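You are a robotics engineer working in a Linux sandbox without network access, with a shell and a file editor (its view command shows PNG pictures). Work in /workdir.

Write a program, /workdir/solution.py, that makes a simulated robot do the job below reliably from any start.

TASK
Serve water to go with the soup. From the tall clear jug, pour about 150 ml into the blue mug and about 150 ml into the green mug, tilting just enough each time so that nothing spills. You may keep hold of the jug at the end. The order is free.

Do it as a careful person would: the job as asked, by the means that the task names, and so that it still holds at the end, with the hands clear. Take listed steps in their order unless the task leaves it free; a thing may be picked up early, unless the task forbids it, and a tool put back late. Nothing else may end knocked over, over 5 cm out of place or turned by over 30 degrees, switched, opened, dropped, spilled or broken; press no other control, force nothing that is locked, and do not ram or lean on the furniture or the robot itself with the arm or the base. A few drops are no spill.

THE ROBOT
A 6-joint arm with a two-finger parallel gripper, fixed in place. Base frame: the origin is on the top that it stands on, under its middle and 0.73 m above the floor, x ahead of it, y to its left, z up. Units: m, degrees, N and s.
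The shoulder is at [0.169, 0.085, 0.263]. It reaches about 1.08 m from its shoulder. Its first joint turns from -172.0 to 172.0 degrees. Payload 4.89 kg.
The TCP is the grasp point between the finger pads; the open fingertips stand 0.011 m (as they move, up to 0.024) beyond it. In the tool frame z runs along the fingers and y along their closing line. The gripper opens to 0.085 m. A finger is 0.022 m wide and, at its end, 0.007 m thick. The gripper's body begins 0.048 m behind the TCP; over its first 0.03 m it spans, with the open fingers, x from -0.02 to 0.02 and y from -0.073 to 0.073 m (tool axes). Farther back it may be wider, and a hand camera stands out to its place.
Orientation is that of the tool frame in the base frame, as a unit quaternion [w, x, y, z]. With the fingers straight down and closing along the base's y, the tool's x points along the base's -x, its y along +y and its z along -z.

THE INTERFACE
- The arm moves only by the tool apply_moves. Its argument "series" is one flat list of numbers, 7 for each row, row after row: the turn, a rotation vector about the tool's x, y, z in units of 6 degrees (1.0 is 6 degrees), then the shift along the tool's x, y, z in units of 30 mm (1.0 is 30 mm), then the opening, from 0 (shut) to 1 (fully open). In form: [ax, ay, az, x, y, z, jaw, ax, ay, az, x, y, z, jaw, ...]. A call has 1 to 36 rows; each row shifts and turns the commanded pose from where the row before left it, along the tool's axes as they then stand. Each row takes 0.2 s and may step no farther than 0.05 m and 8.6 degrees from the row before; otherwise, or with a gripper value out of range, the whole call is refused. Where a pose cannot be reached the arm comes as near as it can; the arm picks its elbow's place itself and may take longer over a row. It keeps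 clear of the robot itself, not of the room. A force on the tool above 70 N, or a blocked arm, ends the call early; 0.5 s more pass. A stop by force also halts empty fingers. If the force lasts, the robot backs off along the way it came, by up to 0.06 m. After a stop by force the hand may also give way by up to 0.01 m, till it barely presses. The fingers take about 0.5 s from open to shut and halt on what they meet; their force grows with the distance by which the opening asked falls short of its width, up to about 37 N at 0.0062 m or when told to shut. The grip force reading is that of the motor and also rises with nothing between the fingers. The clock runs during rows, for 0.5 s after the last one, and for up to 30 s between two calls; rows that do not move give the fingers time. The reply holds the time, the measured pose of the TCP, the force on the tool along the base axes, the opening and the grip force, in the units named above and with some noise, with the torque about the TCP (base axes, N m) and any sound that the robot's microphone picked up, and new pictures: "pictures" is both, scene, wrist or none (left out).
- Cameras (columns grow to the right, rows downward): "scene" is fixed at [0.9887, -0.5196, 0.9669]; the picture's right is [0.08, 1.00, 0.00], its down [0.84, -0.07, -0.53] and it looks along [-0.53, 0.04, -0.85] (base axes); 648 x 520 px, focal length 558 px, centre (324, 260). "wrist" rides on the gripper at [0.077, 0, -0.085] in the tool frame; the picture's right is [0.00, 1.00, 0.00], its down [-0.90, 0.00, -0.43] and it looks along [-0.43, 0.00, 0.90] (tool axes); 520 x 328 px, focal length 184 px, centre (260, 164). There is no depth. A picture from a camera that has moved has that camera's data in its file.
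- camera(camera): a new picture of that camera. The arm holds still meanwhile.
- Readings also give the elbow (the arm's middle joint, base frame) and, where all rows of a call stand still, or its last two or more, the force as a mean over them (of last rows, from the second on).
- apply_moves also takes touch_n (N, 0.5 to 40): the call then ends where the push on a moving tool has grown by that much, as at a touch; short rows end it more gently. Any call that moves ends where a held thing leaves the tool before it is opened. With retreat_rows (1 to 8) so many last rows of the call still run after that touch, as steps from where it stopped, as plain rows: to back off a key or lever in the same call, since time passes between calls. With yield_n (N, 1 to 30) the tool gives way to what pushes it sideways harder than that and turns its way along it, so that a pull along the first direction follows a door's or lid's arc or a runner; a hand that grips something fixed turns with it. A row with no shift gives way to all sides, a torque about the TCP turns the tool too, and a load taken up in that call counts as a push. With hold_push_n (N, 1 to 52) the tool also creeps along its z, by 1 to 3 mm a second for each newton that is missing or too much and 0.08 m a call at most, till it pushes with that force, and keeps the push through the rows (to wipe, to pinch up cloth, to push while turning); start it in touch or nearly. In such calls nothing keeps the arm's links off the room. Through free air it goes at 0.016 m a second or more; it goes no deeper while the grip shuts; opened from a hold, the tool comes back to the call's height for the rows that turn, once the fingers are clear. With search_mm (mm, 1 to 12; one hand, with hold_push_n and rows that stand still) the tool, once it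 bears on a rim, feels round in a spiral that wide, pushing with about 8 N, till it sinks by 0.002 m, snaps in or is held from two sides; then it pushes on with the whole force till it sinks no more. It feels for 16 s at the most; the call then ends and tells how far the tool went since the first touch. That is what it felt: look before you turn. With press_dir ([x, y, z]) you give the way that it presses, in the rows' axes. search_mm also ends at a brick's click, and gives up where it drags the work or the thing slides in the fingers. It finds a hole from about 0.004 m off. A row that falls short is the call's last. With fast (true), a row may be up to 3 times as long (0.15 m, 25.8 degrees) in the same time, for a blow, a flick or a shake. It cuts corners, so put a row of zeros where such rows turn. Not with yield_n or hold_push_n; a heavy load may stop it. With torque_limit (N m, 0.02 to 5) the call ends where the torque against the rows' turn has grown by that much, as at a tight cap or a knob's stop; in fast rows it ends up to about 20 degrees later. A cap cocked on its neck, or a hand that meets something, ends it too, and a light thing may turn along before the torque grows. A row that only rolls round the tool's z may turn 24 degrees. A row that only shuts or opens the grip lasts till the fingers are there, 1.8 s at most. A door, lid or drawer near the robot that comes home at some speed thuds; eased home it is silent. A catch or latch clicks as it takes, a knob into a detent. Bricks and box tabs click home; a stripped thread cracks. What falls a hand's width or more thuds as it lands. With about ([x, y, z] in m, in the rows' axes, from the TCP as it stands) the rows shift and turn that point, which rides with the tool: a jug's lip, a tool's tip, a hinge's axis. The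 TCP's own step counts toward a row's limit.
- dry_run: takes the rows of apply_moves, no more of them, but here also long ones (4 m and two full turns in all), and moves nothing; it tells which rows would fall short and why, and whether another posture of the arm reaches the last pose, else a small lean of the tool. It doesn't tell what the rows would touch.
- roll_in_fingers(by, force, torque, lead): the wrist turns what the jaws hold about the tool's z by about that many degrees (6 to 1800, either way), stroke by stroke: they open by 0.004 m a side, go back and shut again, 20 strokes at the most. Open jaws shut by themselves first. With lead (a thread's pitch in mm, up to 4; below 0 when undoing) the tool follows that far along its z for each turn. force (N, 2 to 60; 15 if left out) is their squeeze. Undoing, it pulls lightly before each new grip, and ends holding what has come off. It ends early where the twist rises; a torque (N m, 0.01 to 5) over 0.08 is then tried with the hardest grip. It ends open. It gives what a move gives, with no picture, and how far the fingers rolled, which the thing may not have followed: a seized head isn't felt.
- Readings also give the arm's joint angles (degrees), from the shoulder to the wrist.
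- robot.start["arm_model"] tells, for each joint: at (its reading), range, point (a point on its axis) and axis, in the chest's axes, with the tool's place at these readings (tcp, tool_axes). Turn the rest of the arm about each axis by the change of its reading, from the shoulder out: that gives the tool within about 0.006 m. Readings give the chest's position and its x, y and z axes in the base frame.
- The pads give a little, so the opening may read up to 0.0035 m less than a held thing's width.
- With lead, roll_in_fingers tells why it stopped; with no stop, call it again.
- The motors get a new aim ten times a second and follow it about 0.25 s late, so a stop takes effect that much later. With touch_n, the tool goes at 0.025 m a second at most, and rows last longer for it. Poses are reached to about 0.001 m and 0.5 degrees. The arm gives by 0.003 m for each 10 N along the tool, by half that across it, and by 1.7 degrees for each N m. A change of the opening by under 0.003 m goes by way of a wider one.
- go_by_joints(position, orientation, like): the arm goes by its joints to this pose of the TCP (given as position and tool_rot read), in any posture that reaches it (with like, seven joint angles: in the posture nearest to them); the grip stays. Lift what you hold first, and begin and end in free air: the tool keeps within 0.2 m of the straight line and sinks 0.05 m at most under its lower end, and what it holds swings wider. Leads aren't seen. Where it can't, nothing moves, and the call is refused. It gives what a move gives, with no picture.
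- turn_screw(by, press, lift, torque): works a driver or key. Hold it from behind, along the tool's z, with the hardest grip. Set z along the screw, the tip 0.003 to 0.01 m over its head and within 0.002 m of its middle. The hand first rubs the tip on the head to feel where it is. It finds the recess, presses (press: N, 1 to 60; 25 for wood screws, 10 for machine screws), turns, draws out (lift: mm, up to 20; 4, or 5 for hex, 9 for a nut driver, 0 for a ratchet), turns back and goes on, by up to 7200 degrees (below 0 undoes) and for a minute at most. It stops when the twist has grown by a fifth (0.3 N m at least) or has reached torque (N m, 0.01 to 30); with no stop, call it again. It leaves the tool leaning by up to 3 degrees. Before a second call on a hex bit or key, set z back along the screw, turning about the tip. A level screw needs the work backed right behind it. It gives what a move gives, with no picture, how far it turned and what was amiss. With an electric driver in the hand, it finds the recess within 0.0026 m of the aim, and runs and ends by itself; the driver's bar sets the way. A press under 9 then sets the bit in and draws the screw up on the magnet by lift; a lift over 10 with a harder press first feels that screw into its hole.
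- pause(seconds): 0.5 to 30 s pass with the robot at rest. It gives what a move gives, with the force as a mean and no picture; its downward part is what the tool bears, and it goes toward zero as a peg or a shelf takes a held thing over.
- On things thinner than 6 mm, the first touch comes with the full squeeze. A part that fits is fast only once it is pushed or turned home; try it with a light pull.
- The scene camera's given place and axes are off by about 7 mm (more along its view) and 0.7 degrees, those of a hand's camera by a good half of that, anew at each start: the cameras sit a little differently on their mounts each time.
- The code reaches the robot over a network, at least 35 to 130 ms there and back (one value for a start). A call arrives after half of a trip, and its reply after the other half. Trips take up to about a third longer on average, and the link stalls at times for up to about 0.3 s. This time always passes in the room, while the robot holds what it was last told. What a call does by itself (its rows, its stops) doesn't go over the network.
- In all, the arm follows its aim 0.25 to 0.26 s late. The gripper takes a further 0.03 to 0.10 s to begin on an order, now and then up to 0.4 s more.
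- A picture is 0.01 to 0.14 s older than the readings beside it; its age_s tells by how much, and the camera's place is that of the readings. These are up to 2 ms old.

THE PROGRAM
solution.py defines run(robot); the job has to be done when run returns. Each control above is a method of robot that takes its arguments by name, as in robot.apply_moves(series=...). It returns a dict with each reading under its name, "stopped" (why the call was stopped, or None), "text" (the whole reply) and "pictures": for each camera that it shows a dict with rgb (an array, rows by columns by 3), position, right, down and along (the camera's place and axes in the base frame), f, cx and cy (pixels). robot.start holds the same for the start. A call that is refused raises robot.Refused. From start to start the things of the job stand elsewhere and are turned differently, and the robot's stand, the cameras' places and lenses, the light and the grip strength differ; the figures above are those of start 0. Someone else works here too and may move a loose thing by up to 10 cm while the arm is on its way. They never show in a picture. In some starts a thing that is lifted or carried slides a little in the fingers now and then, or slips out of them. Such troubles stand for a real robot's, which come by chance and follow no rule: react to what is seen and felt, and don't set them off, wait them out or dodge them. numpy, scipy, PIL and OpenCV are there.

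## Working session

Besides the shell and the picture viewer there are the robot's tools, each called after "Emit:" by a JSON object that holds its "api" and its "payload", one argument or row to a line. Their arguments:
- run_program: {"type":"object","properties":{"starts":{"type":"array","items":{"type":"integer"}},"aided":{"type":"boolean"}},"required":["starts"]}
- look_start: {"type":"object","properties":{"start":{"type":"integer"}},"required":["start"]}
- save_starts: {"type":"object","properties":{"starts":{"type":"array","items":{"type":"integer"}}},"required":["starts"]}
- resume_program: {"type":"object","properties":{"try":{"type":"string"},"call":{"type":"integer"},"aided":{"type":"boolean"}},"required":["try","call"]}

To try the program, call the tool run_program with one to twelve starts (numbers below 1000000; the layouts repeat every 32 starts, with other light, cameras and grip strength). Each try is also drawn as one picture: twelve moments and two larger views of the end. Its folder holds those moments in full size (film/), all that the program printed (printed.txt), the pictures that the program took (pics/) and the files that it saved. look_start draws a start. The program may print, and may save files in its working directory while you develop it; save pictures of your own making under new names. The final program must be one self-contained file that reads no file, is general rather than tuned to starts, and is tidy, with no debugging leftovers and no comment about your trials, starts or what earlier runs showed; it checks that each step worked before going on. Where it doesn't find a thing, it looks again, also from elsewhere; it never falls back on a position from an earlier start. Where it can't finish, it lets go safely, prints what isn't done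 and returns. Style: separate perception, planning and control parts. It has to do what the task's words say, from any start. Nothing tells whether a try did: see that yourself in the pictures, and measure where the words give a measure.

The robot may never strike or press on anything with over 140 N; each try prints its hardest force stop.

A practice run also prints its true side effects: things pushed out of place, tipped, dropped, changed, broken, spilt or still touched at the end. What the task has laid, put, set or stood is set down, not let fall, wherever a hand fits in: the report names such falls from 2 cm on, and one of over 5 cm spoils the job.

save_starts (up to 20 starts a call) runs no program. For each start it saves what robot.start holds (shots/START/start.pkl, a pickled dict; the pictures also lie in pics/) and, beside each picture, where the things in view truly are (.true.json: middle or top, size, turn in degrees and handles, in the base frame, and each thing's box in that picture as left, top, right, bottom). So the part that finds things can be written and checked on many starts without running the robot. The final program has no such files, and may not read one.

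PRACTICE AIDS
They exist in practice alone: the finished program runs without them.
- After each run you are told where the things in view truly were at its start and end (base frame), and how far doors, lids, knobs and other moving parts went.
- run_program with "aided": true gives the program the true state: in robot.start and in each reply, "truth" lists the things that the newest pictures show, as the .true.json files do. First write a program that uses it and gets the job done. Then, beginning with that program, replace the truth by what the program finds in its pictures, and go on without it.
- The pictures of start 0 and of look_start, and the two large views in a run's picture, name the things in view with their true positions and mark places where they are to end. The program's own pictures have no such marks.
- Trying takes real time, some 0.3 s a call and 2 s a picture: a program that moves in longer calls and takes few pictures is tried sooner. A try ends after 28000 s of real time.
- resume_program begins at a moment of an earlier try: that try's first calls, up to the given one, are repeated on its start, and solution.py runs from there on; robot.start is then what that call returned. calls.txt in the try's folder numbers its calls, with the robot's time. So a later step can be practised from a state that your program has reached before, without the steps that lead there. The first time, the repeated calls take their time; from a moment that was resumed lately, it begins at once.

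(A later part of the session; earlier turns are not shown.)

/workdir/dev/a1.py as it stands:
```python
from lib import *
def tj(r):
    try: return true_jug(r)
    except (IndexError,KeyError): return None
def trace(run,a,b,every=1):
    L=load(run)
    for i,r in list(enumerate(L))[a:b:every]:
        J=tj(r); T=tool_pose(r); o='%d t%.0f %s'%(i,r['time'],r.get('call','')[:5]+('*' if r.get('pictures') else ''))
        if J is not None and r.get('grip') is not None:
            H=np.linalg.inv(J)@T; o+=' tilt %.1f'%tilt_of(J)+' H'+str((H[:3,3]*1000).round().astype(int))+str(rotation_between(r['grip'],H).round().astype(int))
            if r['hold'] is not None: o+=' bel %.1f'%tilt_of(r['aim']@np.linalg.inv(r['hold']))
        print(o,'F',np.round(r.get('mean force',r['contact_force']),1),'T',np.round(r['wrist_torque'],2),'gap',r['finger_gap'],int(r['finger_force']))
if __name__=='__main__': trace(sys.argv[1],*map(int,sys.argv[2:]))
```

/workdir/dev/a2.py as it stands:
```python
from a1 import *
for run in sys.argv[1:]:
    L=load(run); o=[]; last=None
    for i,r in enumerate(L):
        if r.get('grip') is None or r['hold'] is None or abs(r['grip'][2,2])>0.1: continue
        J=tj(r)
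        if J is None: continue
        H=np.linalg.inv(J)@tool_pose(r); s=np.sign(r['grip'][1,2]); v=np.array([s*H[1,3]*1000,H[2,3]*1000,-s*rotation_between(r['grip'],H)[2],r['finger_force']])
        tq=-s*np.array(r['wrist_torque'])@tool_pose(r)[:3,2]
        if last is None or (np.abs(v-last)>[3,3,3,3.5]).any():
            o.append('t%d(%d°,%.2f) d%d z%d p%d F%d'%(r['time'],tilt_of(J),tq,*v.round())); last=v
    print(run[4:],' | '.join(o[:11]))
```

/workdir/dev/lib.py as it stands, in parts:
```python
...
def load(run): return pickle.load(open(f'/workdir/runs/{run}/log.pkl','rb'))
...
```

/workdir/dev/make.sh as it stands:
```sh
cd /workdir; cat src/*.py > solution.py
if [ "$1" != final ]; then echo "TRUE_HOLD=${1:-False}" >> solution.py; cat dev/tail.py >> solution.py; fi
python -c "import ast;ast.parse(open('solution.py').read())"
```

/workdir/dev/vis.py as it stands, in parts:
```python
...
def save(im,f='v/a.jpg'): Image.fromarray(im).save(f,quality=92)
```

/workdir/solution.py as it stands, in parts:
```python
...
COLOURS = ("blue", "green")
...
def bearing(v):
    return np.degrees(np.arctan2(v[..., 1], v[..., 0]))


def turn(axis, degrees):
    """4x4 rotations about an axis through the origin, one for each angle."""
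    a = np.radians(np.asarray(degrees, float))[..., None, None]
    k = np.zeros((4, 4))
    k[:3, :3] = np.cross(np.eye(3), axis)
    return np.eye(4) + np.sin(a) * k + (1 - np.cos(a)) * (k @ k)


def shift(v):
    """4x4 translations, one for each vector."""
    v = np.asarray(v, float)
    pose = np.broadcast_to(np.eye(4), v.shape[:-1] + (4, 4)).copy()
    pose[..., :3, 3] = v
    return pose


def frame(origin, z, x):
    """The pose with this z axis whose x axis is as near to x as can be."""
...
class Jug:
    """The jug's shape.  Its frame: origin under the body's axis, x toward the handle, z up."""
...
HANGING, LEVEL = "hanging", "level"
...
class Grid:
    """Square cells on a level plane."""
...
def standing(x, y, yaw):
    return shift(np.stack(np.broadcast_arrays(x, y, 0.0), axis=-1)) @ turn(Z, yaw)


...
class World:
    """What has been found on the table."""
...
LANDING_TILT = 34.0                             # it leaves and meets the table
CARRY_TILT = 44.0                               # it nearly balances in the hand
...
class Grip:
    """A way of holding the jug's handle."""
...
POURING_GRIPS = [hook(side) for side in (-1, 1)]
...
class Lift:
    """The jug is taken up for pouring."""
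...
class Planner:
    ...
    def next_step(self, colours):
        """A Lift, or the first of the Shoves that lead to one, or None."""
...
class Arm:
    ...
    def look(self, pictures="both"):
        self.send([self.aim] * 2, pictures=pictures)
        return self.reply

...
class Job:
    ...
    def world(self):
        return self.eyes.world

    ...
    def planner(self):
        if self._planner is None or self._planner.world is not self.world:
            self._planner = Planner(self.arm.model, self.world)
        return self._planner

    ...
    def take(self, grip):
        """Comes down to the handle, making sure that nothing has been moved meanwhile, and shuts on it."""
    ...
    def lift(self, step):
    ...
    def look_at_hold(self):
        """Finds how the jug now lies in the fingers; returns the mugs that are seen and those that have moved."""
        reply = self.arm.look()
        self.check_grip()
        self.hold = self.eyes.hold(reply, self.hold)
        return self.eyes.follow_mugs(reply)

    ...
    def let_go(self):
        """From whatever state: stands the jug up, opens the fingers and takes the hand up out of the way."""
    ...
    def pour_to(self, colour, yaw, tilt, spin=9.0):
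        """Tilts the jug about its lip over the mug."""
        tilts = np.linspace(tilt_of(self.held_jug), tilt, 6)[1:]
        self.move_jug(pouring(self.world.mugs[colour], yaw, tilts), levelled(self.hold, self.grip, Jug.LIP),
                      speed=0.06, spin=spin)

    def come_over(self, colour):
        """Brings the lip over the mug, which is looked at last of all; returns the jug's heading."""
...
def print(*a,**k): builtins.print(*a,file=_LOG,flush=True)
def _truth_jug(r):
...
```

```bash
cd /workdir && export OMP_NUM_THREADS=1; python dev/a1.py 012_start5 48 100 2>&1 | cut -c1-160
```

```text
48 t104 apply tilt 0.0 H[104  -5 142][0 0 0] F [-0.6 -0.4 -0.4] T [ 0.03 -0.02 -0.04] gap 0.0388 0
49 t105 apply tilt 0.0 H[103  -5 142][0 0 0] F [ 0.2 -0.   0.2] T [-0.01  0.01 -0.01] gap 0.021 0
50 t107 apply tilt 0.0 H[104  -5 142][0 0 1] F [-0.4  0.9  0.2] T [ 0.33  0.05 -0.09] gap 0.0147 25
51 t110 apply tilt 17.1 H[104  -5 141][ 0 -1  1] bel 17.0 F [-0.1 -1.1 -9.1] T [0.38 0.07 0.  ] gap 0.0147 26
52 t114 apply tilt 32.9 H[104  -5 142][0 0 1] bel 34.0 F [ 0.9 -0.9 -9.4] T [0.16 0.15 0.  ] gap 0.0147 26
53 t119 apply tilt 43.1 H[103  -5 142][0 0 1] bel 44.0 F [  0.5   0.2 -15. ] T [0.36 0.09 0.02] gap 0.0147 25
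54 t120 pause tilt 43.1 H[103  -5 142][0 0 1] bel 44.0 F [ -0.2  -0.1 -14.2] T [0.38 0.07 0.03] gap 0.0147 25
55 t121 apply* tilt 43.1 H[103  -5 142][0 0 1] bel 44.0 F [ -0.1   0.1 -14. ] T [ 0.34  0.08 -0.02] gap 0.0147 25
56 t129 apply tilt 44.9 H[104  -9 141][0 0 0] bel 44.0 F [ -0.2  -0.1 -14. ] T [ 0.21 -0.27 -0.01] gap 0.0144 26
57 t130 apply* tilt 44.9 H[104  -9 141][-1  1  0] bel 44.0 F [  0.    0.1 -14.1] T [ 0.22 -0.21  0.02] gap 0.0144 25
58 t133 apply tilt 57.1 H[105  -9 141][0 1 1] bel 58.0 F [ -0.9   0.2 -14.1] T [-0.08 -0.03  0.  ] gap 0.0144 26
59 t149 pause tilt 56.8 H[104  -9 142][-1  0  1] bel 58.0 F [  0.1   0.1 -14.2] T [-0.11 -0.08  0.02] gap 0.0144 25
60 t150 apply* tilt 56.8 H[104  -9 142][-1  0  1] bel 58.0 F [  0.    0.2 -14.2] T [-0.08 -0.11 -0.02] gap 0.0144 25
61 t152 apply tilt 65.1 H[104  -8 142][-1  1  1] bel 65.1 F [  0.8   0.1 -13.7] T [-0.24 -0.01  0.  ] gap 0.0146 25
62 t155 apply tilt 66.8 H[104  -8 142][-1  1  2] bel 67.1 F [ -1.3   0.9 -14.1] T [-0.3   0.05 -0.01] gap 0.0146 25
63 t158 pause tilt 66.8 H[104  -8 142][-1  1  2] bel 67.1 F [ -0.   -0.  -14.3] T [-0.27  0.02  0.  ] gap 0.0146 26
64 t160 apply tilt 68.1 H[104  -8 142][-1  2  1] bel 68.4 F [  0.5  -0.9 -14.4] T [-0.35  0.06  0.01] gap 0.0146 25
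65 t163 pause tilt 68.0 H[104  -8 142][0 3 2] bel 68.4 F [ -0.1   0.  -14.2] T [-0.33  0.04  0.01] gap 0.0146 26
66 t165 apply tilt 69.4 H[104  -8 142][-1  2  2] bel 69.7 F [ -1.1   0.2 -14.4] T [-0.33  0.06 -0.02] gap 0.0146 26
67 t168 pause tilt 69.4 H[104  -8 142][-1  2  2] bel 69.7 F [ -0.3   0.1 -14.2] T [-0.35  0.08 -0.04] gap 0.0146 25
68 t170 apply tilt 71.1 H[104  -9 141][0 1 1] bel 71.0 F [  0.5  -0.9 -14.1] T [-0.42  0.03  0.02] gap 0.0146 25
69 t173 pause tilt 70.8 H[104  -9 142][0 0 2] bel 71.0 F [ -0.   -0.  -13.9] T [-0.36  0.03  0.01] gap 0.0146 26
70 t175 apply tilt 71.8 H[104  -9 142][-1  0  2] bel 72.3 F [  1.1  -0.2 -13.9] T [-0.38  0.11  0.05] gap 0.0146 25
71 t178 pause tilt 71.8 H[104  -9 141][-1  0  2] bel 72.3 F [  0.    0.1 -13.5] T [-0.34  0.07 -0.01] gap 0.0146 26
72 t180 apply tilt 73.0 H[103  -8 142][-1  1  2] bel 73.6 F [ -0.1  -0.5 -13.3] T [-0.43  0.13  0.02] gap 0.0146 25
73 t183 pause tilt 73.0 H[103  -8 142][-1  2  2] bel 73.6 F [ -0.1  -0.  -13.2] T [-0.39  0.07  0.  ] gap 0.0146 26
74 t184 apply tilt 73.8 H[104  -9 141][0 0 2] bel 74.2 F [ -0.3   0.4 -13. ] T [-0.4   0.13  0.02] gap 0.0146 26
75 t190 pause tilt 73.8 H[104  -9 142][-1  1  2] bel 74.2 F [ -0.    0.  -12.8] T [-0.4   0.13  0.01] gap 0.0146 26
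76 t194 apply tilt 53.1 H[104 -11 145][0 0 6] bel 58.0 F [ -0.5  -0.7 -12.8] T [-0.01 -0.15  0.01] gap 0.0168 23
77 t209 pause tilt 53.1 H[104 -11 145][0 0 6] bel 58.0 F [  0.   -0.  -12.6] T [-0.03 -0.12  0.  ] gap 0.0177 22
78 t213 apply tilt 39.8 H[103 -14 146][-2  1  6] bel 44.0 F [  0.5  -0.2 -12.6] T [ 0.23 -0.3   0.  ] gap 0.0173 21
79 t219 apply tilt 41.9 H[103 -20 145][-3  0  4] bel 44.0 F [  0.2  -0.2 -13.7] T [0.4  0.05 0.01] gap 0.0161 19
80 t225 apply tilt 41.5 H[104 -20 145][-2 -1  4] bel 44.0 F [ -0.3  -0.1 -12.3] T [0.07 0.34 0.02] gap 0.0161 18
81 t232 apply tilt 41.8 H[104 -20 145][ 0 -2  4] bel 44.0 F [  0.7   0.3 -12.4] T [-0.31  0.26  0.01] gap 0.0161 19
82 t233 apply* tilt 42.1 H[104 -20 145][ 0 -2  4] bel 44.0 F [ -0.1   0.2 -12.8] T [-0.32  0.26  0.  ] gap 0.0161 18
83 t237 apply tilt 57.0 H[104 -20 145][ 0 -3  5] bel 58.0 F [ -0.3  -0.3 -12.7] T [ 0.06  0.19 -0.02] gap 0.0161 18
84 t252 pause tilt 57.0 H[104 -20 145][ 0 -3  5] bel 58.0 F [ -0.    0.  -12.6] T [ 0.08  0.18 -0.01] gap 0.0161 18
85 t253 apply* tilt 57.0 H[104 -20 145][ 0 -3  5] bel 58.0 F [ -0.2   0.1 -12.6] T [0.09 0.17 0.  ] gap 0.0161 19
86 t256 apply tilt 64.0 H[105 -25 149][ 1 -2 11] bel 69.8 F [ -0.2   0.6 -12.1] T [0.25 0.28 0.02] gap 0.0125 20
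87 t259 apply tilt 66.0 H[106 -25 149][ 1 -1 10] bel 71.8 F [ -0.3   0.3 -12.4] T [ 0.34  0.28 -0.01] gap 0.0125 20
88 t262 pause tilt 65.6 H[105 -25 149][ 1 -1 11] bel 71.8 F [  0.1   0.1 -12.6] T [ 0.32  0.28 -0.01] gap 0.0125 20
89 t264 apply tilt 66.8 H[105 -25 149][ 1 -2 11] bel 73.1 F [ -0.8   0.5 -12.4] T [0.4  0.29 0.01] gap 0.0125 20
90 t267 pause tilt 66.8 H[105 -25 149][ 1 -2 11] bel 73.1 F [  0.2  -0.1 -12.7] T [0.37 0.24 0.01] gap 0.0125 20
91 t269 apply tilt 68.0 H[105 -25 149][ 1 -1 11] bel 74.4 F [  0.1   0.7 -12.2] T [ 0.41  0.28 -0.04] gap 0.0125 19
92 t272 pause tilt 68.0 H[105 -25 149][ 1 -1 11] bel 74.4 F [  0.   -0.  -12.7] T [ 0.39  0.26 -0.02] gap 0.0125 19
93 t274 apply tilt 69.7 H[105 -25 148][ 1 -2 11] bel 75.7 F [  0.7  -0.3 -12.1] T [0.44 0.29 0.  ] gap 0.0125 21
94 t277 pause tilt 69.7 H[105 -25 148][ 1 -2 11] bel 75.7 F [ -0.2  -0.2 -12.7] T [0.41 0.23 0.01] gap 0.0125 20
95 t279 apply tilt 70.9 H[105 -25 148][ 1 -2 11] bel 77.0 F [ -0.8   0.4 -12.7] T [ 0.47  0.27 -0.02] gap 0.0125 20
96 t282 pause tilt 70.9 H[105 -25 148][ 1 -2 11] bel 77.0 F [  0.1  -0.  -12.7] T [0.48 0.26 0.  ] gap 0.0125 20
97 t284 apply tilt 72.1 H[105 -25 148][ 1 -2 11] bel 78.3 F [ -0.1   0.5 -12.6] T [ 0.54  0.2  -0.01] gap 0.0125 19
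98 t287 pause tilt 71.8 H[105 -25 148][ 1 -2 11] bel 78.3 F [ -0.   -0.  -12.8] T [0.46 0.24 0.  ] gap 0.0125 20
99 t289 apply tilt 69.3 H[104 -24 150][ 0  1 15] bel 79.6 F [ -0.2   0.1 -12.4] T [0.46 0.24 0.  ] gap 0.0138 19
```

```bash
cd /workdir && export OMP_NUM_THREADS=1; cd dev; python a2.py 012_start0 012_start1 012_start2 012_start5 012_start8 012_start13 012_start23 012_start25 012_start27 012_start30 2>&1 | cut -c1-420
```

```text
start0 t119(16°,0.22) d5 z141 p0 F37 | t396(0°,0.00) d5 z142 p1 F0
start1 t114(16°,0.16) d4 z141 p0 F43 | t370(0°,0.01) d4 z142 p2 F0
start2 t65(16°,0.25) d6 z141 p0 F23 | t341(0°,-0.03) d6 z143 p1 F0
start5 t110(17°,0.38) d5 z141 p1 F26 | t128(44°,0.32) d9 z141 p0 F26 | t193(53°,0.07) d11 z145 p6 F23 | t219(41°,0.35) d20 z145 p4 F19 | t256(63°,-0.20) d25 z149 p11 F21 | t289(69°,-0.41) d24 z150 p15 F19 | t340(77°,-0.48) d24 z151 p18 F20 | t353(48°,0.08) d25 z151 p14 F20 | t376(75°,-0.51) d25 z153 p20 F19 | t382(46°,0.10) d25 z154 p16 F20 | t404(73°,-0.47) d25 z154 p22 F20
start8 t116(16°,0.36) d3 z142 p1 F43 | t126(44°,0.33) d6 z141 p0 F43 | t136(43°,0.34) d11 z141 p0 F39 | t181(70°,-0.37) d15 z142 p2 F36 | t191(69°,-0.39) d21 z146 p5 F38 | t395(0°,0.04) d23 z145 p5 F0
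start13 t168(15°,0.09) d4 z141 p1 F39 | t285(44°,0.29) d8 z141 p0 F38 | t359(56°,-0.03) d14 z142 p2 F34 | t387(45°,0.27) d19 z142 p0 F32 | t417(0°,0.04) d19 z143 p1 F0
start23 t134(16°,0.53) d7 z142 p0 F21 | t142(43°,0.35) d14 z141 p0 F17 | t152(43°,0.34) d22 z142 p0 F16 | t178(64°,-0.23) d22 z145 p3 F16 | t191(61°,-0.18) d25 z147 p9 F17 | t222(66°,-0.35) d24 z149 p12 F15 | t239(67°,-0.36) d24 z150 p15 F16 | t268(71°,-0.39) d25 z150 p19 F14 | t295(42°,0.25) d25 z155 p17 F17 | t317(66°,-0.40) d25 z157 p25 F15 | t323(40°,0.22) d24 z157 p18 F16
start25 t176(16°,0.07) d4 z142 p1 F22 | t184(43°,0.35) d12 z141 p0 F17 | t243(69°,-0.32) d12 z142 p3 F18 | t263(71°,-0.33) d12 z142 p6 F18 | t333(42°,0.36) d13 z144 p3 F17 | t350(53°,0.02) d17 z145 p5 F16 | t372(66°,-0.31) d18 z146 p9 F15 | t392(68°,-0.29) d17 z149 p12 F14 | t395(49°,-0.09) d26 z166 p32 F16 | t442(58°,-0.37) d25 z167 p35 F16 | t538(27°,0.55) d23 z165 p22 F14
start27 t66(17°,0.45) d6 z141 p1 F41 | t173(45°,0.29) d17 z141 p0 F35 | t180(44°,0.27) d22 z142 p1 F36 | t306(0°,0.02) d24 z144 p2 F0
start30 t126(16°,0.17) d3 z141 p1 F21 | t130(29°,0.18) d4 z145 p5 F22 | t134(44°,0.39) d10 z141 p-1 F20 | t143(44°,0.36) d17 z141 p0 F16 | t189(68°,-0.34) d17 z142 p4 F16 | t209(70°,-0.34) d16 z143 p7 F16 | t235(72°,-0.38) d16 z143 p10 F16 | t253(54°,0.05) d18 z143 p3 F16 | t316(68°,-0.31) d16 z145 p7 F16 | t341(71°,-0.40) d17 z146 p11 F15 | t349(47°,-0.10) d26 z168 p36 F16
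```

```bash
cd /workdir && export OMP_NUM_THREADS=1; cat dev/vis.py; cat runs/012_start23/out.txt runs/012_start30/out.txt runs/012_start25/out.txt runs/012_start13/out.txt | cut -c1-110; cd dev; cat > r1.py <<'E'
from lib import *
ims=[]
for run in ['012_start23','012_start2']:
    L=load(run)
    idx=[i for i,r in enumerate(L) if 'wrist' in r.get('pictures',{}) and r.get('grip') is not None and abs(r['grip'][2,2])<0.1]
    ims.append(np.hstack([L[i]['pictures']['wrist']['rgb'] for i in (idx[1],idx[2],idx[4])]))
save(np.vstack(ims),'../v/a.jpg')
E
python r1.py
```

```text
import numpy as np, cv2, pickle
from PIL import Image
def proj(pic,P):
    d=np.asarray(P)-pic['position']; z=d@pic['along']
    return np.stack([pic['cx']+pic['f']*(d@pic['right'])/z,pic['cy']+pic['f']*(d@pic['down'])/z],-1)
def rect(pic,o,u,v,ur,vr,res=0.00025,grid=0.01,off=-0.5):
    U,V=np.meshgrid(np.arange(ur[0],ur[1],res),np.arange(vr[1],vr[0],-res))
    q=(proj(pic,o+U[...,None]*u+V[...,None]*v)+off).astype(np.float32)
    im=cv2.remap(pic['rgb'],q[...,0],q[...,1],cv2.INTER_CUBIC)
    if grid:
        for a in np.arange(np.ceil(ur[0]/grid),ur[1]/grid)*grid:
            x=int(round((a-ur[0])/res))
            cv2.putText(im,'%d'%round(a*100),(x-8,12),0,0.45,(255,255,0),1)
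            for b in np.arange(np.ceil(vr[0]/grid),vr[1]/grid)*grid:
                y=int(round((vr[1]-b)/res)); cv2.circle(im,(x,y),1,(0,255,0),-1)
        for b in np.arange(np.ceil(vr[0]/grid),vr[1]/grid)*grid:
            cv2.putText(im,'%d'%round(b*100),(0,int(round((vr[1]-b)/res))+4),0,0.45,(255,255,0),1)
    return im
def hcat(ims):
    H=max(i.shape[0] for i in ims); return np.hstack([np.pad(i,((0,H-i.shape[0]),(0,0),(0,0))) for i in ims])
def save(im,f='v/a.jpg'): Image.fromarray(im).save(f,quality=92)
#0 t=0 real=0 survey
#14 t=22 real=54 look_closely
#19 t=37 real=82 take G9
#27 t=59 real=111 shove Shove(G9,-140.00,0.00)
#34 t=79 real=141 let_go
#34 t=79 real=141 stand_up
#42 t=95 real=156 look_closely
#47 t=107 real=172 take G0
#55 t=130 real=196 lift Lift(G0,0.50)
#60 t=145 real=222 fill blue
#60 t=145 real=222 come_over blue
Stopping, as the jug gives no more water.
#117 t=372 real=1955 let_go
#117 t=372 real=1955 set_down
   stopped: stopped in row 20: the force on the tool changed by as much as was asked; the commanded pose now l
#122 t=390 real=1989 stand_up
The blue mug has had 112 ml: not done.
The green mug has had 0 ml: not done.
#0 t=0 real=0 survey
#14 t=22 real=46 look_closely
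#19 t=37 real=68 take G17
#27 t=58 real=91 shove Shove(G17,-50.00,0.00)
#31 t=68 real=104 let_go
#31 t=68 real=104 stand_up
#45 t=89 real=133 look_closely
#50 t=99 real=149 take G1
#58 t=123 real=176 lift Lift(G1,0.50)
#63 t=137 real=264 fill blue
#63 t=137 real=264 come_over blue
#102 t=272 real=1883 fill green
#102 t=272 real=1883 come_over green
Stopping, as the jug gives no more water.
#150 t=472 real=2338 let_go
#150 t=472 real=2338 set_down
   stopped: stopped in row 19: the force on the tool changed by as much as was asked; the commanded pose now l
#155 t=488 real=2377 stand_up
The blue mug has had 158 ml.
The green mug has had 6 ml: not done.
#0 t=0 real=0 survey
#14 t=25 real=53 look_closely
#19 t=40 real=73 take G2
#27 t=57 real=92 shove Shove(G2,0.00,0.08)
#30 t=64 real=102 let_go
#30 t=64 real=102 stand_up
#48 t=88 real=139 look_closely
#53 t=99 real=158 take G2
#61 t=116 real=175 shove Shove(G2,-40.00,0.00)
#64 t=123 real=184 let_go
#64 t=123 real=184 stand_up
#72 t=138 real=203 look_closely
#77 t=149 real=220 take G1
#85 t=173 real=244 lift Lift(G1,0.50)
#90 t=187 real=267 fill blue
#90 t=187 real=267 come_over blue
#130 t=334 real=1721 fill green
#130 t=334 real=1721 come_over green
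Stopping, as the jug gives no more water.
#180 t=538 real=2156 let_go
#180 t=538 real=2156 set_down
   stopped: stopped in row 21: the force on the tool changed by as much as was asked; the commanded pose now l
#186 t=562 real=2187 stand_up
The blue mug has had 140 ml.
The green mug has had 3 ml: not done.
#0 t=0 real=0 survey
#14 t=23 real=39 look_closely
#19 t=37 real=75 take G2
#27 t=61 real=105 shove Shove(G2,0.00,0.04)
#29 t=66 real=112 let_go
#29 t=66 real=112 stand_up
#39 t=83 real=135 look_closely
#44 t=91 real=147 take G4
#52 t=112 real=170 shove Shove(G4,-30.00,0.00)
#55 t=118 real=180 let_go
#55 t=118 real=180 stand_up
#63 t=133 real=201 look_closely
#68 t=141 real=217 take G0
#76 t=165 real=241 lift Lift(G0,0.50)
#81 t=179 real=269 fill green
#81 t=179 real=269 come_over green
#107 t=279 real=1227 fill blue
#107 t=279 real=1227 come_over blue
#132 t=378 real=2035 let_go
#132 t=378 real=2035 set_down
   stopped: stopped in row 19: the force on the tool changed by as much as was asked; the commanded pose now l
#137 t=398 real=2071 stand_up
The blue mug has had 143 ml.
The green mug has had 156 ml.
```

View /workdir/v/a.jpg

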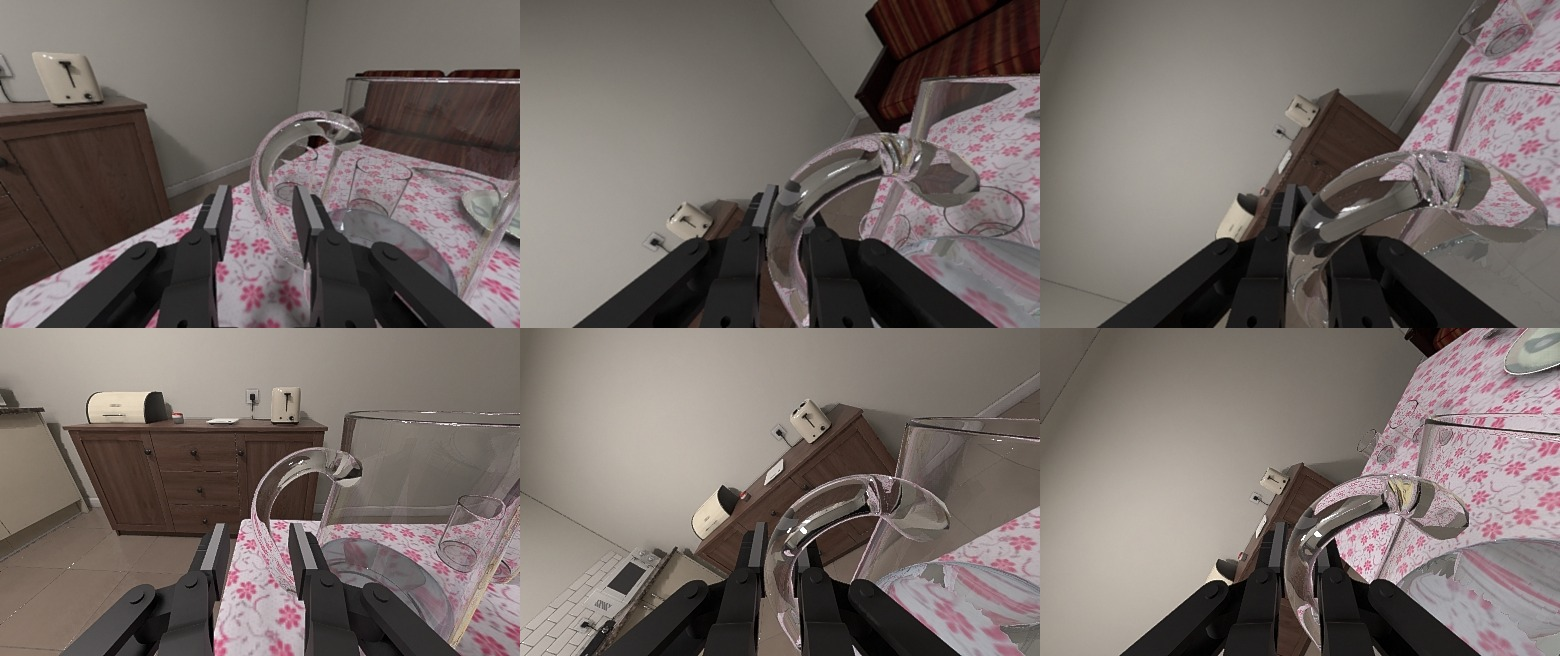

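```bash
cd /workdir && cat > dev/x1.py <<'E'

# ---- experiment ----
def _hookat(z,d):
    k=np.polyfit(Jug.STRAP[2:8,1],Jug.STRAP[2:8,0],3); x=np.polyval(k,z); lean=np.degrees(np.arctan(np.polyval(np.polyder(k),z)))
    return np.array([x,0,z]),lean
def _exp(robot):
    global HOOK_POINT,LANDING_TILT,CARRY_TILT
    L0=pickle.load(open(f'/workdir/runs/{RUN}/log.pkl','rb')); w=pickle.load(open(f'/workdir/runs/{RUN}/world.pkl','rb'))
    g=Grid.__new__(Grid); vars(g).update(w['grid']); w['grid']=g
    robot.start={**L0[0],**robot.start}; job=Job(robot); arm=job.arm
    job.eyes.mounts=L0[-1]['mounts']; job.eyes.world=World(**w)
    r=arm.look('scene'); J=_truth_jug(r); job.eyes.world=replace(job.world,jug=standing(*J[:2,3],bearing(J[:3,0])))
    HOOK_POINT,lean=_hookat(ZG,DG); LANDING_TILT,CARRY_TILT=LT,CT
    POURING_GRIPS[:]=[Grip(shift(HOOK_POINT)@turn(Y,lean)@frame(0*Z,s*Y,Z)@shift(DG*Z),LEVEL,0.45,0.015) for s in(-1,1)]
    step=job.planner.next_step(COLOURS); print(HOOK_POINT,lean,type(step))
    if not isinstance(step,Lift): step=Lift(POURING_GRIPS[0],0.5)
    job.take(step.grip); job.lift(step)
    for c in ['blue','green']*2:
        yaw=job.come_over(c); job.pour_to(c,yaw,63.); arm.load(5.); job.look_at_hold(); job.pour_to(c,yaw,CT)
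    job.let_go()
_run=_exp
E
cat > dev/x.sh <<'E'
cd /workdir; bash dev/make.sh True; echo "$2" >> solution.py; cat dev/$1.py >> solution.py
E
bash dev/x.sh x1 "RUN='012_start23'; ZG,DG,LT,CT=0.141,-0.004,34.,44."; sed -n 44,52p runs/012_start23/calls.txt | cut -c1-150
```

```text
44 100.8 s apply_moves
45 104.9 s go_by_joints
46 105.9 s apply_moves
47 106.9 s apply_moves
48 112.5 s go_by_joints
49 114.7 s apply_moves
50 115.6 s apply_moves
51 123.6 s apply_moves
52 124.5 s apply_moves
```

Emit:
{"api": "resume_program", "payload": {
  "try": "012_start23",
  "call": 47,
  "aided": true
}}

```text
start 23: the program ran to its end; ended at 289 s after 70 calls; force stops 0; side effects: none; picture: runs/013_start23/film.png
truly, at the start (base frame, m): water jug middle [0.432, -0.701, 0.105], turned 139.0 degrees; mug middle [0.542, -0.508, 0.048], turned -92.0 degrees; mug middle [0.423, -0.394, 0.048], turned -124.0 degrees
truly, at the end (base frame, m): water jug middle [0.672, -0.631, 0.105], turned 36.0 degrees; mug middle [0.542, -0.508, 0.048], turned -92.0 degrees; mug middle [0.423, -0.394, 0.048], turned -124.0 degrees
0 0
```

```bash
cd /workdir/dev && export OMP_NUM_THREADS=1; cat ../runs/013_start23/out.txt | cut -c1-100| head -5; python a2.py 013_start23;  python a1.py 013_start23 8 70 2 | cut -c1-130
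```

```text
[0.10533342 0.         0.141     ] -0.17080736241771163 <class '<run_path>.Lift'>
#1 t=108 real=123 take G0
#9 t=132 real=154 lift Lift(G0,0.50)
#14 t=146 real=179 come_over blue
#20 t=170 real=259 come_over green
start23 t135(16°,0.03) d-4 z141 p1 F21 | t145(43°,0.36) d-1 z141 p0 F22 | t153(44°,0.27) d7 z141 p-1 F22 | t173(45°,0.31) d10 z142 p-1 F22 | t211(44°,0.33) d14 z143 p0 F19 | t216(59°,-0.08) d17 z144 p2 F16 | t240(45°,0.30) d22 z145 p0 F16 | t245(41°,0.34) d22 z144 p-4 F15 | t250(41°,0.27) d22 z143 p-7 F15 | t258(18°,0.15) d24 z143 p-4 F16 | t279(0°,0.04) d25 z147 p1 F2
8 t130 apply tilt 0.1 H[107   5 140][0 0 0] F [-0.9  0.3 -0. ] T [-0.02  0.   -0.03] gap 0.0215 1
10 t136 apply tilt 16.6 H[104   4 141][0 0 1] bel 17.0 F [-1.  -1.  -8.1] T [ 0.03 -0.03  0.  ] gap 0.0148 21
12 t144 apply tilt 43.8 H[104   2 141][-2  2  0] bel 44.0 F [ -0.1  -0.3 -13.7] T [ 0.03 -0.31  0.02] gap 0.0148 21
14 t146 apply* tilt 43.8 H[104   1 141][-2  1  0] bel 44.0 F [  0.1   0.1 -14. ] T [ 0.07 -0.32  0.  ] gap 0.0148 21
16 t155 apply* tilt 44.8 H[103  -7 141][-7  7 -1] bel 44.0 F [ -0.1   0.3 -14.2] T [ 0.14 -0.31  0.05] gap 0.0144 21
18 t164 pause tilt 61.9 H[103  -6 142][-7  8  0] bel 62.8 F [ -0.    0.  -14.4] T [-0.13  0.09  0.03] gap 0.0144 22
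20 t170 apply tilt 44.6 H[103  -7 142][-6  6  0] bel 44.1 F [  0.1  -0.5 -14.4] T [ 0.14 -0.3   0.03] gap 0.0144 21
22 t174 apply* tilt 44.9 H[102 -10 143][-8  9 -1] bel 44.1 F [ -0.1  -0.1 -14.3] T [ 0.09 -0.3   0.03] gap 0.0144 21
24 t184 pause tilt 60.9 H[103 -10 143][-7 10  1] bel 62.7 F [ -0.   -0.1 -14.1] T [-0.14  0.08  0.03] gap 0.0153 20
26 t189 apply tilt 45.0 H[103 -11 143][-6  7  0] bel 44.2 F [ -1.    0.9 -14.1] T [ 0.05 -0.29  0.  ] gap 0.0155 19
28 t193 apply* tilt 45.8 H[102 -10 142][-8  7  0] bel 44.2 F [ -0.1   0.2 -14. ] T [ 0.18 -0.23  0.01] gap 0.0147 20
30 t203 pause tilt 61.8 H[103 -11 143][-6  9  1] bel 62.7 F [  0.1   0.  -14.3] T [-0.2  -0.08  0.01] gap 0.0157 19
32 t208 apply tilt 44.9 H[103 -11 143][-6  7  0] bel 44.2 F [ -0.7   0.6 -14.8] T [ 0.2  -0.24  0.01] gap 0.0157 20
34 t212 apply* tilt 45.7 H[103 -14 143][-5  8 -1] bel 44.2 F [ -0.    0.  -14.4] T [ 0.09 -0.32  0.  ] gap 0.0159 18
36 t222 pause tilt 59.7 H[103 -17 144][-6  8  2] bel 62.9 F [ -0.    0.  -14.3] T [-0.17 -0.12  0.  ] gap 0.0159 15
38 t227 apply tilt 44.8 H[103 -19 143][-7  5  2] bel 44.2 F [ -0.6  -0.3 -14.8] T [ 0.08 -0.32  0.  ] gap 0.0159 15
40 t236 apply tilt 45.8 H[102 -19 143][-8  7  0] bel 44.2 F [  0.5  -0.2 -13.9] T [ 0.05 -0.36 -0.01] gap 0.0163 15
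42 t242 apply* tilt 45.8 H[101 -22 145][-9  7  0] bel 43.9 F [ -0.3  -0.1 -14.1] T [-0.03 -0.33  0.  ] gap 0.0136 15
44 t250 apply tilt 41.8 H[ 99 -22 143][-12   7  -7] bel 34.1 F [-0.2 -0.7 -9.8] T [ 0.01 -0.31 -0.01] gap 0.0152 15
46 t253 pause tilt 35.2 H[100 -23 144][-12   7  -7] bel 27.2 F [1.5 1.5 2.7] T [ 0.22 -0.14 -0.04] gap 0.0149 15
48 t256 pause tilt 28.7 H[ 99 -24 143][-12   5  -7] bel 20.4 F [3.7 1.9 5.2] T [ 0.14 -0.19 -0.11] gap 0.0149 15
50 t260 pause tilt 18.9 H[ 99 -24 143][-12   6  -4] bel 13.6 F [ 2.9  1.6 -1.3] T [-0.01 -0.19  0.  ] gap 0.0129 16
52 t263 pause tilt 11.8 H[ 99 -25 141][-12   5  -3] bel 6.8 F [ 2.6  1.8 -1.7] T [-0.08 -0.34 -0.05] gap 0.0129 16
54 t266 pause tilt 4.7 H[ 99 -25 141][-9  4 -2] bel 0.0 F [ 2.2  2.5 -2.1] T [-0.11 -0.38 -0.08] gap 0.0121 16
56 t268 pause tilt 4.7 H[100 -25 141][-9  4 -2] bel 0.0 F [ 1.7  2.2 -2.3] T [-0.13 -0.37 -0.02] gap 0.0121 16
58 t270 pause tilt 3.8 H[100 -25 140][-8  2 -2] bel 0.0 F [ 1.3  2.1 -2.9] T [-0.11 -0.36 -0.07] gap 0.0121 16
60 t272 pause tilt 3.9 H[100 -25 141][-8  3 -2] bel 0.0 F [-0.   0.8 -5.4] T [-0.13 -0.33 -0.09] gap 0.0121 16
62 t274 pause tilt 2.9 H[100 -25 140][-8  2 -1] bel 0.0 F [ 2.2  2.2 -2.5] T [-0.15 -0.24 -0.07] gap 0.0114 16
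64 t276 pause tilt 2.9 H[100 -25 141][-8  2 -1] bel 0.0 F [ 2.5  1.9 -2.3] T [-0.17 -0.17 -0.05] gap 0.0114 16
66 t278 pause tilt 2.9 H[100 -25 141][-8  2 -1] bel 0.0 F [ 2.4  1.8 -2.3] T [-0.17 -0.18 -0.03] gap 0.0114 16
68 t281 apply tilt 0.1 H[ 97 -25 146][-6  0  1] bel 0.0 F [ 0.6  0.4 -0. ] T [-0.01 -0.02 -0.05] gap 0.0316 0
```

```bash
cd /workdir && bash dev/x.sh x1 "RUN='012_start23'; ZG,DG,LT,CT=0.120,0.003,45.,56."
```

```text
(no output)
```

Emit:
{"api": "resume_program", "payload": {
  "try": "012_start23",
  "call": 47,
  "aided": true
}}

```text
start 23: the program ran to its end; ended at 277 s after 67 calls; force stops 0; side effects: something was spilt; picture: runs/014_start23/film.png
truly, at the start (base frame, m): water jug middle [0.432, -0.701, 0.105], turned 139.0 degrees; mug middle [0.542, -0.508, 0.048], turned -92.0 degrees; mug middle [0.423, -0.394, 0.048], turned -124.0 degrees
truly, at the end (base frame, m): water jug middle [0.697, -0.665, 0.105], turned 31.0 degrees; mug middle [0.542, -0.508, 0.048], turned -92.0 degrees; mug middle [0.423, -0.394, 0.048], turned -124.0 degrees
0 0
```

```bash
cd /workdir/dev && export OMP_NUM_THREADS=1; cat ../runs/014_start23/out.txt | cut -c1-100| head -8; python a1.py 014_start23 8 46 1 | cut -c1-130
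```

```text
[0.10138394 0.         0.12      ] 19.06452562266824 <class '<run_path>.Shove'>
#1 t=108 real=3 take G0
#10 t=133 real=23 lift Lift(G0,0.50)
#15 t=150 real=97 come_over blue
#21 t=170 real=186 come_over green
#27 t=186 real=251 come_over blue
#33 t=202 real=314 come_over green
#39 t=218 real=382 let_go
8 t130 apply tilt 0.1 H[101  -3 122][0 0 0] F [-0.4 -0.4  0.5] T [0.02 0.02 0.02] gap 0.038 0
9 t132 apply tilt 0.1 H[101  -3 122][0 0 0] F [-0.   0.1  0.1] T [ 0.04  0.01 -0.02] gap 0.021 0
10 t133 apply tilt 0.1 H[101  -3 121][0 0 0] F [ 0.6 -0.   0. ] T [ 0.26 -0.5   0.08] gap 0.0151 22
11 t138 apply tilt 22.0 H[101  -3 122][0 0 0] bel 22.5 F [ -0.5  -0.2 -11. ] T [ 0.01 -0.55  0.03] gap 0.0156 22
12 t143 apply tilt 43.1 H[102  -3 123][0 0 2] bel 45.0 F [ -1.5  -0.3 -13.3] T [ 0.   -0.39 -0.05] gap 0.0148 21
13 t147 apply tilt 50.2 H[103  -3 126][0 0 6] bel 56.0 F [ -0.1  -0.5 -15.1] T [-0.09 -0.3   0.  ] gap 0.0144 21
14 t149 pause tilt 49.9 H[103  -3 126][0 1 6] bel 56.0 F [ -0.2   0.1 -14.2] T [-0.05 -0.3   0.05] gap 0.0144 22
15 t150 apply* tilt 49.9 H[103  -3 126][0 1 6] bel 56.0 F [ -0.1   0.1 -14.3] T [-0.06 -0.33  0.01] gap 0.0144 22
16 t157 apply tilt 55.9 H[103  -4 126][-1  0  6] bel 56.0 F [ -0.2  -1.1 -14.2] T [ 0.06 -0.21  0.01] gap 0.0144 21
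17 t158 apply* tilt 55.6 H[103  -4 126][-1  1  6] bel 56.0 F [  0.2  -0.  -14.2] T [ 0.07 -0.17 -0.02] gap 0.0144 21
18 t161 apply tilt 62.7 H[102  -3 126][-1  1  6] bel 63.0 F [  0.    0.1 -14.6] T [-0.01 -0.04  0.01] gap 0.0144 22
19 t166 pause tilt 62.7 H[102  -4 126][-1  1  6] bel 63.0 F [  0.    0.  -14.2] T [-0.05 -0.06 -0.02] gap 0.0144 21
20 t167 apply* tilt 62.7 H[102  -4 126][-1  1  6] bel 63.0 F [ -0.1   0.3 -14.1] T [-0.03 -0.03 -0.03] gap 0.0144 21
21 t170 apply tilt 55.5 H[102  -4 126][-1  0  6] bel 56.0 F [ -0.4  -0.3 -14.1] T [ 0.06 -0.22  0.  ] gap 0.0144 21
22 t174 apply tilt 55.6 H[103  -4 126][-1  1  6] bel 56.0 F [ -0.6   0.1 -13.2] T [ 0.04 -0.24 -0.03] gap 0.0144 22
23 t175 apply* tilt 55.6 H[102  -4 126][-1  1  6] bel 56.0 F [ -0.2  -0.  -14.4] T [ 0.06 -0.17  0.01] gap 0.0144 21
24 t177 apply tilt 62.3 H[102  -3 126][-1  0  6] bel 63.0 F [ -0.9   0.4 -14.1] T [-0.04 -0.08  0.02] gap 0.0144 21
25 t183 pause tilt 62.7 H[103  -3 126][-1  1  6] bel 63.0 F [ -0.    0.  -14.2] T [-0.05 -0.06 -0.02] gap 0.0144 21
26 t184 apply* tilt 62.7 H[103  -3 126][-1  1  6] bel 63.0 F [ -0.1  -0.1 -14.3] T [-0.01 -0.08  0.02] gap 0.0144 22
27 t186 apply tilt 55.7 H[102  -3 126][-1  1  6] bel 56.0 F [  0.2   0.3 -13.5] T [ 0.09 -0.16 -0.02] gap 0.0144 22
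28 t189 apply tilt 56.0 H[102  -4 126][0 0 6] bel 56.0 F [ -0.6  -0.2 -14.4] T [ 0.13 -0.18  0.02] gap 0.0144 21
29 t190 apply* tilt 56.0 H[103  -4 126][0 0 6] bel 56.0 F [  0.    0.  -14.2] T [ 0.09 -0.18 -0.03] gap 0.0144 21
30 t193 apply tilt 62.9 H[103  -4 126][-1  1  6] bel 63.0 F [ -0.4  -0.8 -14.5] T [-0.02 -0.05 -0.02] gap 0.0144 21
31 t198 pause tilt 62.6 H[102  -4 126][0 0 6] bel 63.0 F [  0.   -0.1 -14.1] T [-0.02 -0.04  0.  ] gap 0.0144 21
32 t199 apply* tilt 62.6 H[102  -4 126][0 0 6] bel 63.0 F [ -0.1  -0.  -14.3] T [-0.04 -0.04  0.02] gap 0.0144 21
33 t202 apply tilt 56.2 H[103  -4 126][ 0 -1  6] bel 56.0 F [ -0.1  -0.3 -14.5] T [ 0.14 -0.16  0.  ] gap 0.0144 22
34 t205 apply tilt 50.9 H[103  -4 132][-4  2 12] bel 56.0 F [  0.4   0.4 -14. ] T [ 0.16 -0.23 -0.02] gap 0.0144 21
35 t206 apply* tilt 50.9 H[103  -4 132][-4  2 12] bel 56.0 F [ -0.2   0.3 -14.3] T [ 0.11 -0.22 -0.02] gap 0.0144 21
36 t209 apply tilt 62.1 H[103  -4 132][-3  2 12] bel 63.0 F [ -1.   -0.6 -14.2] T [-0.02 -0.03  0.01] gap 0.0144 22
37 t214 pause tilt 62.1 H[103  -4 132][-3  2 12] bel 63.0 F [  0.    0.1 -14.2] T [-0.05  0.01 -0.03] gap 0.0144 22
38 t215 apply* tilt 62.1 H[103  -4 132][-3  2 12] bel 63.0 F [  0.1   0.1 -14.3] T [-0.05 -0.01  0.02] gap 0.0144 21
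39 t218 apply tilt 55.9 H[103  -4 132][-3  1 12] bel 56.0 F [  0.2   0.  -14.1] T [ 0.03 -0.14 -0.03] gap 0.0144 21
40 t219 apply* tilt 55.9 H[104  -4 132][-3  1 12] bel 56.0 F [  0.2   0.  -14.4] T [ 0.02 -0.11  0.05] gap 0.0144 21
41 t225 apply tilt 55.9 H[103  -4 132][-3  1 12] bel 56.0 F [  0.5  -0.2 -13.9] T [ 0.03 -0.15 -0.01] gap 0.0144 21
42 t229 apply tilt 53.4 H[104  -4 135][-3  2 14] bel 56.0 F [  0.4  -0.5 -14.7] T [ 0.07 -0.16 -0.01] gap 0.0144 21
43 t230 apply* tilt 53.2 H[104  -5 135][-3  1 15] bel 56.0 F [  0.3   0.1 -14.5] T [ 0.03 -0.15  0.01] gap 0.0144 22
44 t235 apply tilt 49.8 H[104  -4 135][-2  1 14] bel 49.6 F [ -0.1   0.3 -15.5] T [ 0.07 -0.24 -0.04] gap 0.0144 22
45 t240 apply tilt 46.8 H[104  -4 135][-3  2 14] bel 45.0 F [ 0.  -0.4 -8.6] T [ 0.14 -0.27  0.01] gap 0.0144 22
```

```bash
cd /workdir/dev && export OMP_NUM_THREADS=1; cat ../runs/014_start23/out.txt | cut -c1-100| tail -4; python a1.py 014_start23 46 68 1 | cut -c1-130; cat ../runs/014_start23/printed.txt; python - <<'E'
from lib import *
L=load('014_start23')
print([ (k,v) for k,v in [t for t in L[-1]['truth'] if t['name']=='water jug'][0].items()])
for i,r in enumerate(L):
    t=[t for t in r.get('truth',[]) if t['name']=='water jug']
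    if r.get('sound') or 'sound' in r.get('text',''): print(i,r['text'][-200:])
E
```

```text
#39 t=218 real=382 let_go
#39 t=218 real=382 set_down
   stopped: stopped in row 19: the force on the tool changed by as much as was asked; the commanded 
#45 t=240 real=416 stand_up
46 t242 apply tilt 40.9 H[104  -5 134][-3  1 13] bel 38.6 F [ 0.2 -0.8 -8.2] T [ 0.04 -0.23 -0.04] gap 0.0144 21
47 t243 pause tilt 40.9 H[104  -5 134][-3  1 13] bel 38.6 F [-0.1 -0.2 -7.5] T [ 0.05 -0.24 -0.02] gap 0.0144 22
48 t245 apply tilt 34.2 H[104  -5 135][-3  1 14] bel 32.1 F [-0.2  0.2 -2.4] T [ 0.04 -0.07 -0.03] gap 0.0144 21
49 t246 pause tilt 34.2 H[104  -5 135][-3  1 14] bel 32.1 F [ 0.2  0.2 -2.5] T [ 0.04 -0.1   0.02] gap 0.0144 21
50 t248 apply tilt 27.8 H[103  -5 134][-3  2 14] bel 25.7 F [1.2 1.7 1.5] T [ 0.1  -0.05 -0.03] gap 0.0149 22
51 t249 pause tilt 27.8 H[103  -5 134][-3  2 14] bel 25.7 F [2.3 1.5 1.4] T [ 0.07 -0.09 -0.04] gap 0.0149 21
52 t251 apply tilt 21.3 H[103  -5 135][-3  1 14] bel 19.3 F [3.  1.5 0.2] T [ 0.06 -0.18  0.01] gap 0.0149 21
53 t252 pause tilt 21.2 H[104  -5 135][-3  0 14] bel 19.3 F [ 2.8  1.5 -0. ] T [ 0.1  -0.21  0.01] gap 0.0149 21
54 t254 apply tilt 14.8 H[104  -5 134][-3  2 14] bel 12.9 F [3.  2.3 0.7] T [ 0.1  -0.17 -0.03] gap 0.0144 21
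55 t255 pause tilt 14.8 H[104  -5 134][-3  2 14] bel 12.9 F [ 3.6  1.9 -0.2] T [ 0.07 -0.14 -0.03] gap 0.0144 22
56 t257 apply tilt 7.9 H[103  -5 134][-3  1 14] bel 6.4 F [ 1.4 -0.4 -3.8] T [-0.05 -0.05  0.05] gap 0.0144 21
57 t258 pause tilt 7.9 H[103  -5 134][-3  1 14] bel 6.4 F [ 0.9  0.7 -4.6] T [ 0.02 -0.01  0.  ] gap 0.0144 21
58 t260 apply tilt 1.8 H[104  -4 134][-1 -1 14] bel 0.0 F [ 0.6  1.7 -4.3] T [-0.07 -0.16 -0.1 ] gap 0.0144 22
59 t261 pause tilt 2.0 H[104  -4 134][-2  1 14] bel 0.0 F [ 1.8  1.9 -4. ] T [-0.02 -0.18 -0.1 ] gap 0.0144 21
60 t262 apply tilt 2.0 H[104  -4 134][-2  1 14] bel 0.0 F [ 3.5  2.5 -2.9] T [-0.07 -0.16 -0.06] gap 0.0144 22
61 t263 pause tilt 2.0 H[104  -4 134][-2  1 14] bel 0.0 F [ 2.1  2.3 -2.5] T [-0.06 -0.12 -0.07] gap 0.0144 21
62 t264 apply tilt 1.0 H[103  -5 134][-2  0 14] bel 0.0 F [ 2.   2.7 -0.8] T [-0.19 -0.03 -0.07] gap 0.0144 21
63 t265 pause tilt 1.0 H[103  -5 134][-2  0 14] bel 0.0 F [ 2.6  2.5 -1.2] T [-0.18 -0.04 -0.06] gap 0.0144 22
64 t267 apply tilt 0.1 H[101  -4 137][-1  0 15] bel 0.0 F [ 0.8  0.4 -0.6] T [ 0.04 -0.01 -0.02] gap 0.0196 1
65 t270 apply tilt 0.1 H[101  -4 136][-1  0 16] bel 0.0 F [0. 0. 0.] T [ 0.02 -0.02  0.01] gap 0.0315 0
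66 t272 apply F [-0.6  1.2  0. ] T [ 0.02 -0.01  0.01] gap 0.0315 0
67 t277 apply F [-0.1  0.1 -0.7] T [-0.01  0.   -0.02] gap 0.0315 0
0 0
[('name', 'water jug'), ('centre', [0.697, -0.665, 0.105]), ('size', [0.175, 0.119, 0.21]), ('yaw', 31.0), ('tilt', 0), ('foot_top_z', [0.0, 0.21]), ('handles', [[0.766, -0.624, 0.134]])]
```

View /workdir/runs/014_start23/film.png

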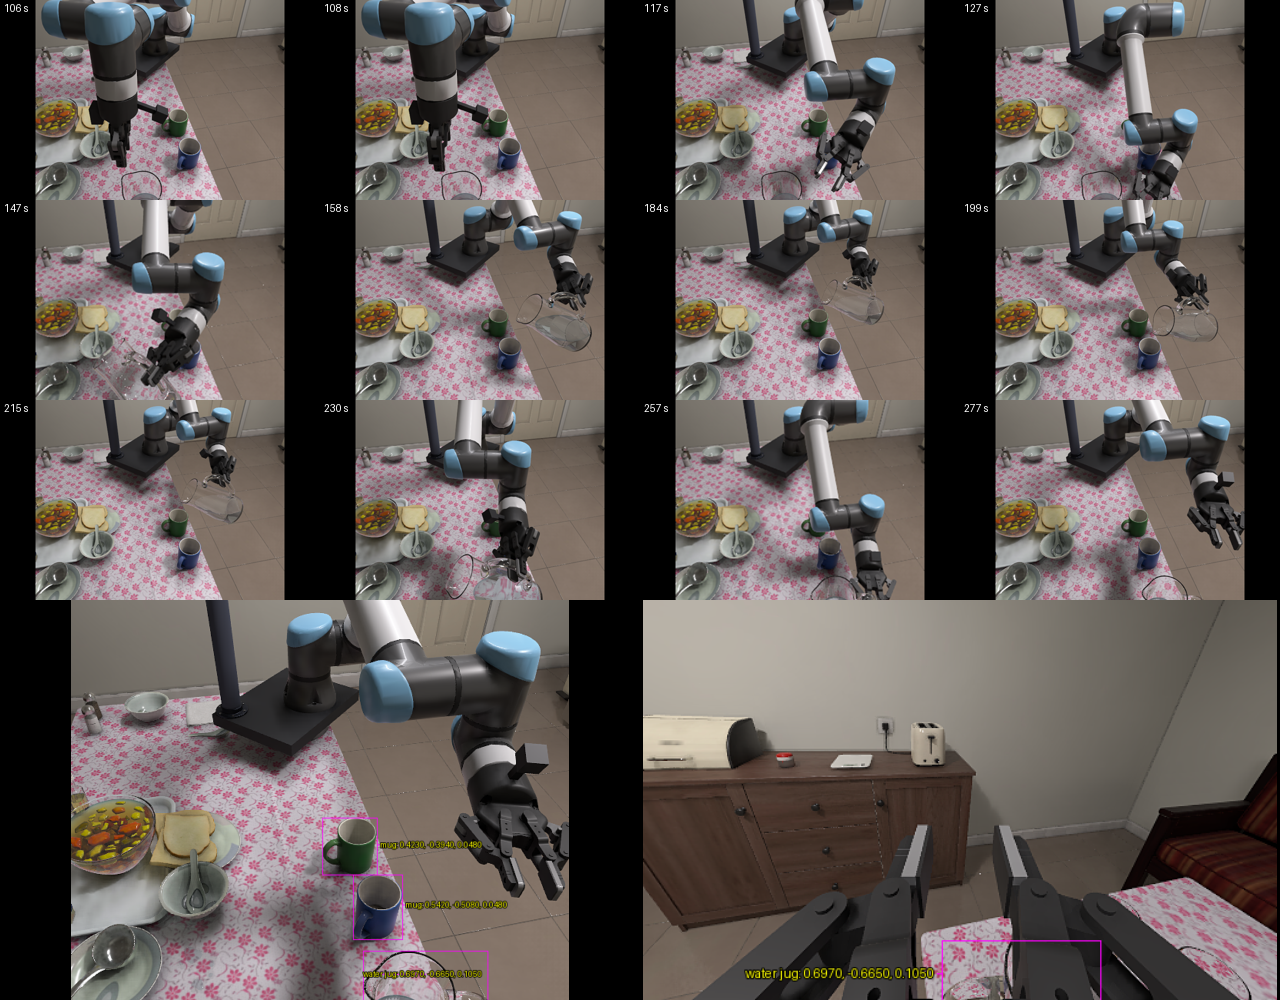

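```bash
cd /workdir/dev && ls ../runs/014_start23/film; python - <<'E'
from lib import *
import glob
f=sorted(glob.glob('../runs/014_start23/film/*.png'))
from PIL import Image
ims=[np.array(Image.open(f[i]).convert('RGB')) for i in (1,4,6,11)]
print(ims[0].shape)
save(np.vstack([np.hstack(ims[:2]),np.hstack(ims[2:])]),'../v/a.jpg')
E
cat ../runs/012_start5/printed.txt; head -c 600 ../runs/012_start5/calls.txt | head -3
```

```text
00_106s.png
01_108s.png
02_117s.png
03_127s.png
04_147s.png
05_158s.png
06_184s.png
07_199s.png
08_215s.png
09_230s.png
10_257s.png
11_277s.png
(400, 640, 3)
159 110
1 1.0 s apply_moves
2 5.5 s go_by_joints
3 6.5 s apply_moves
```

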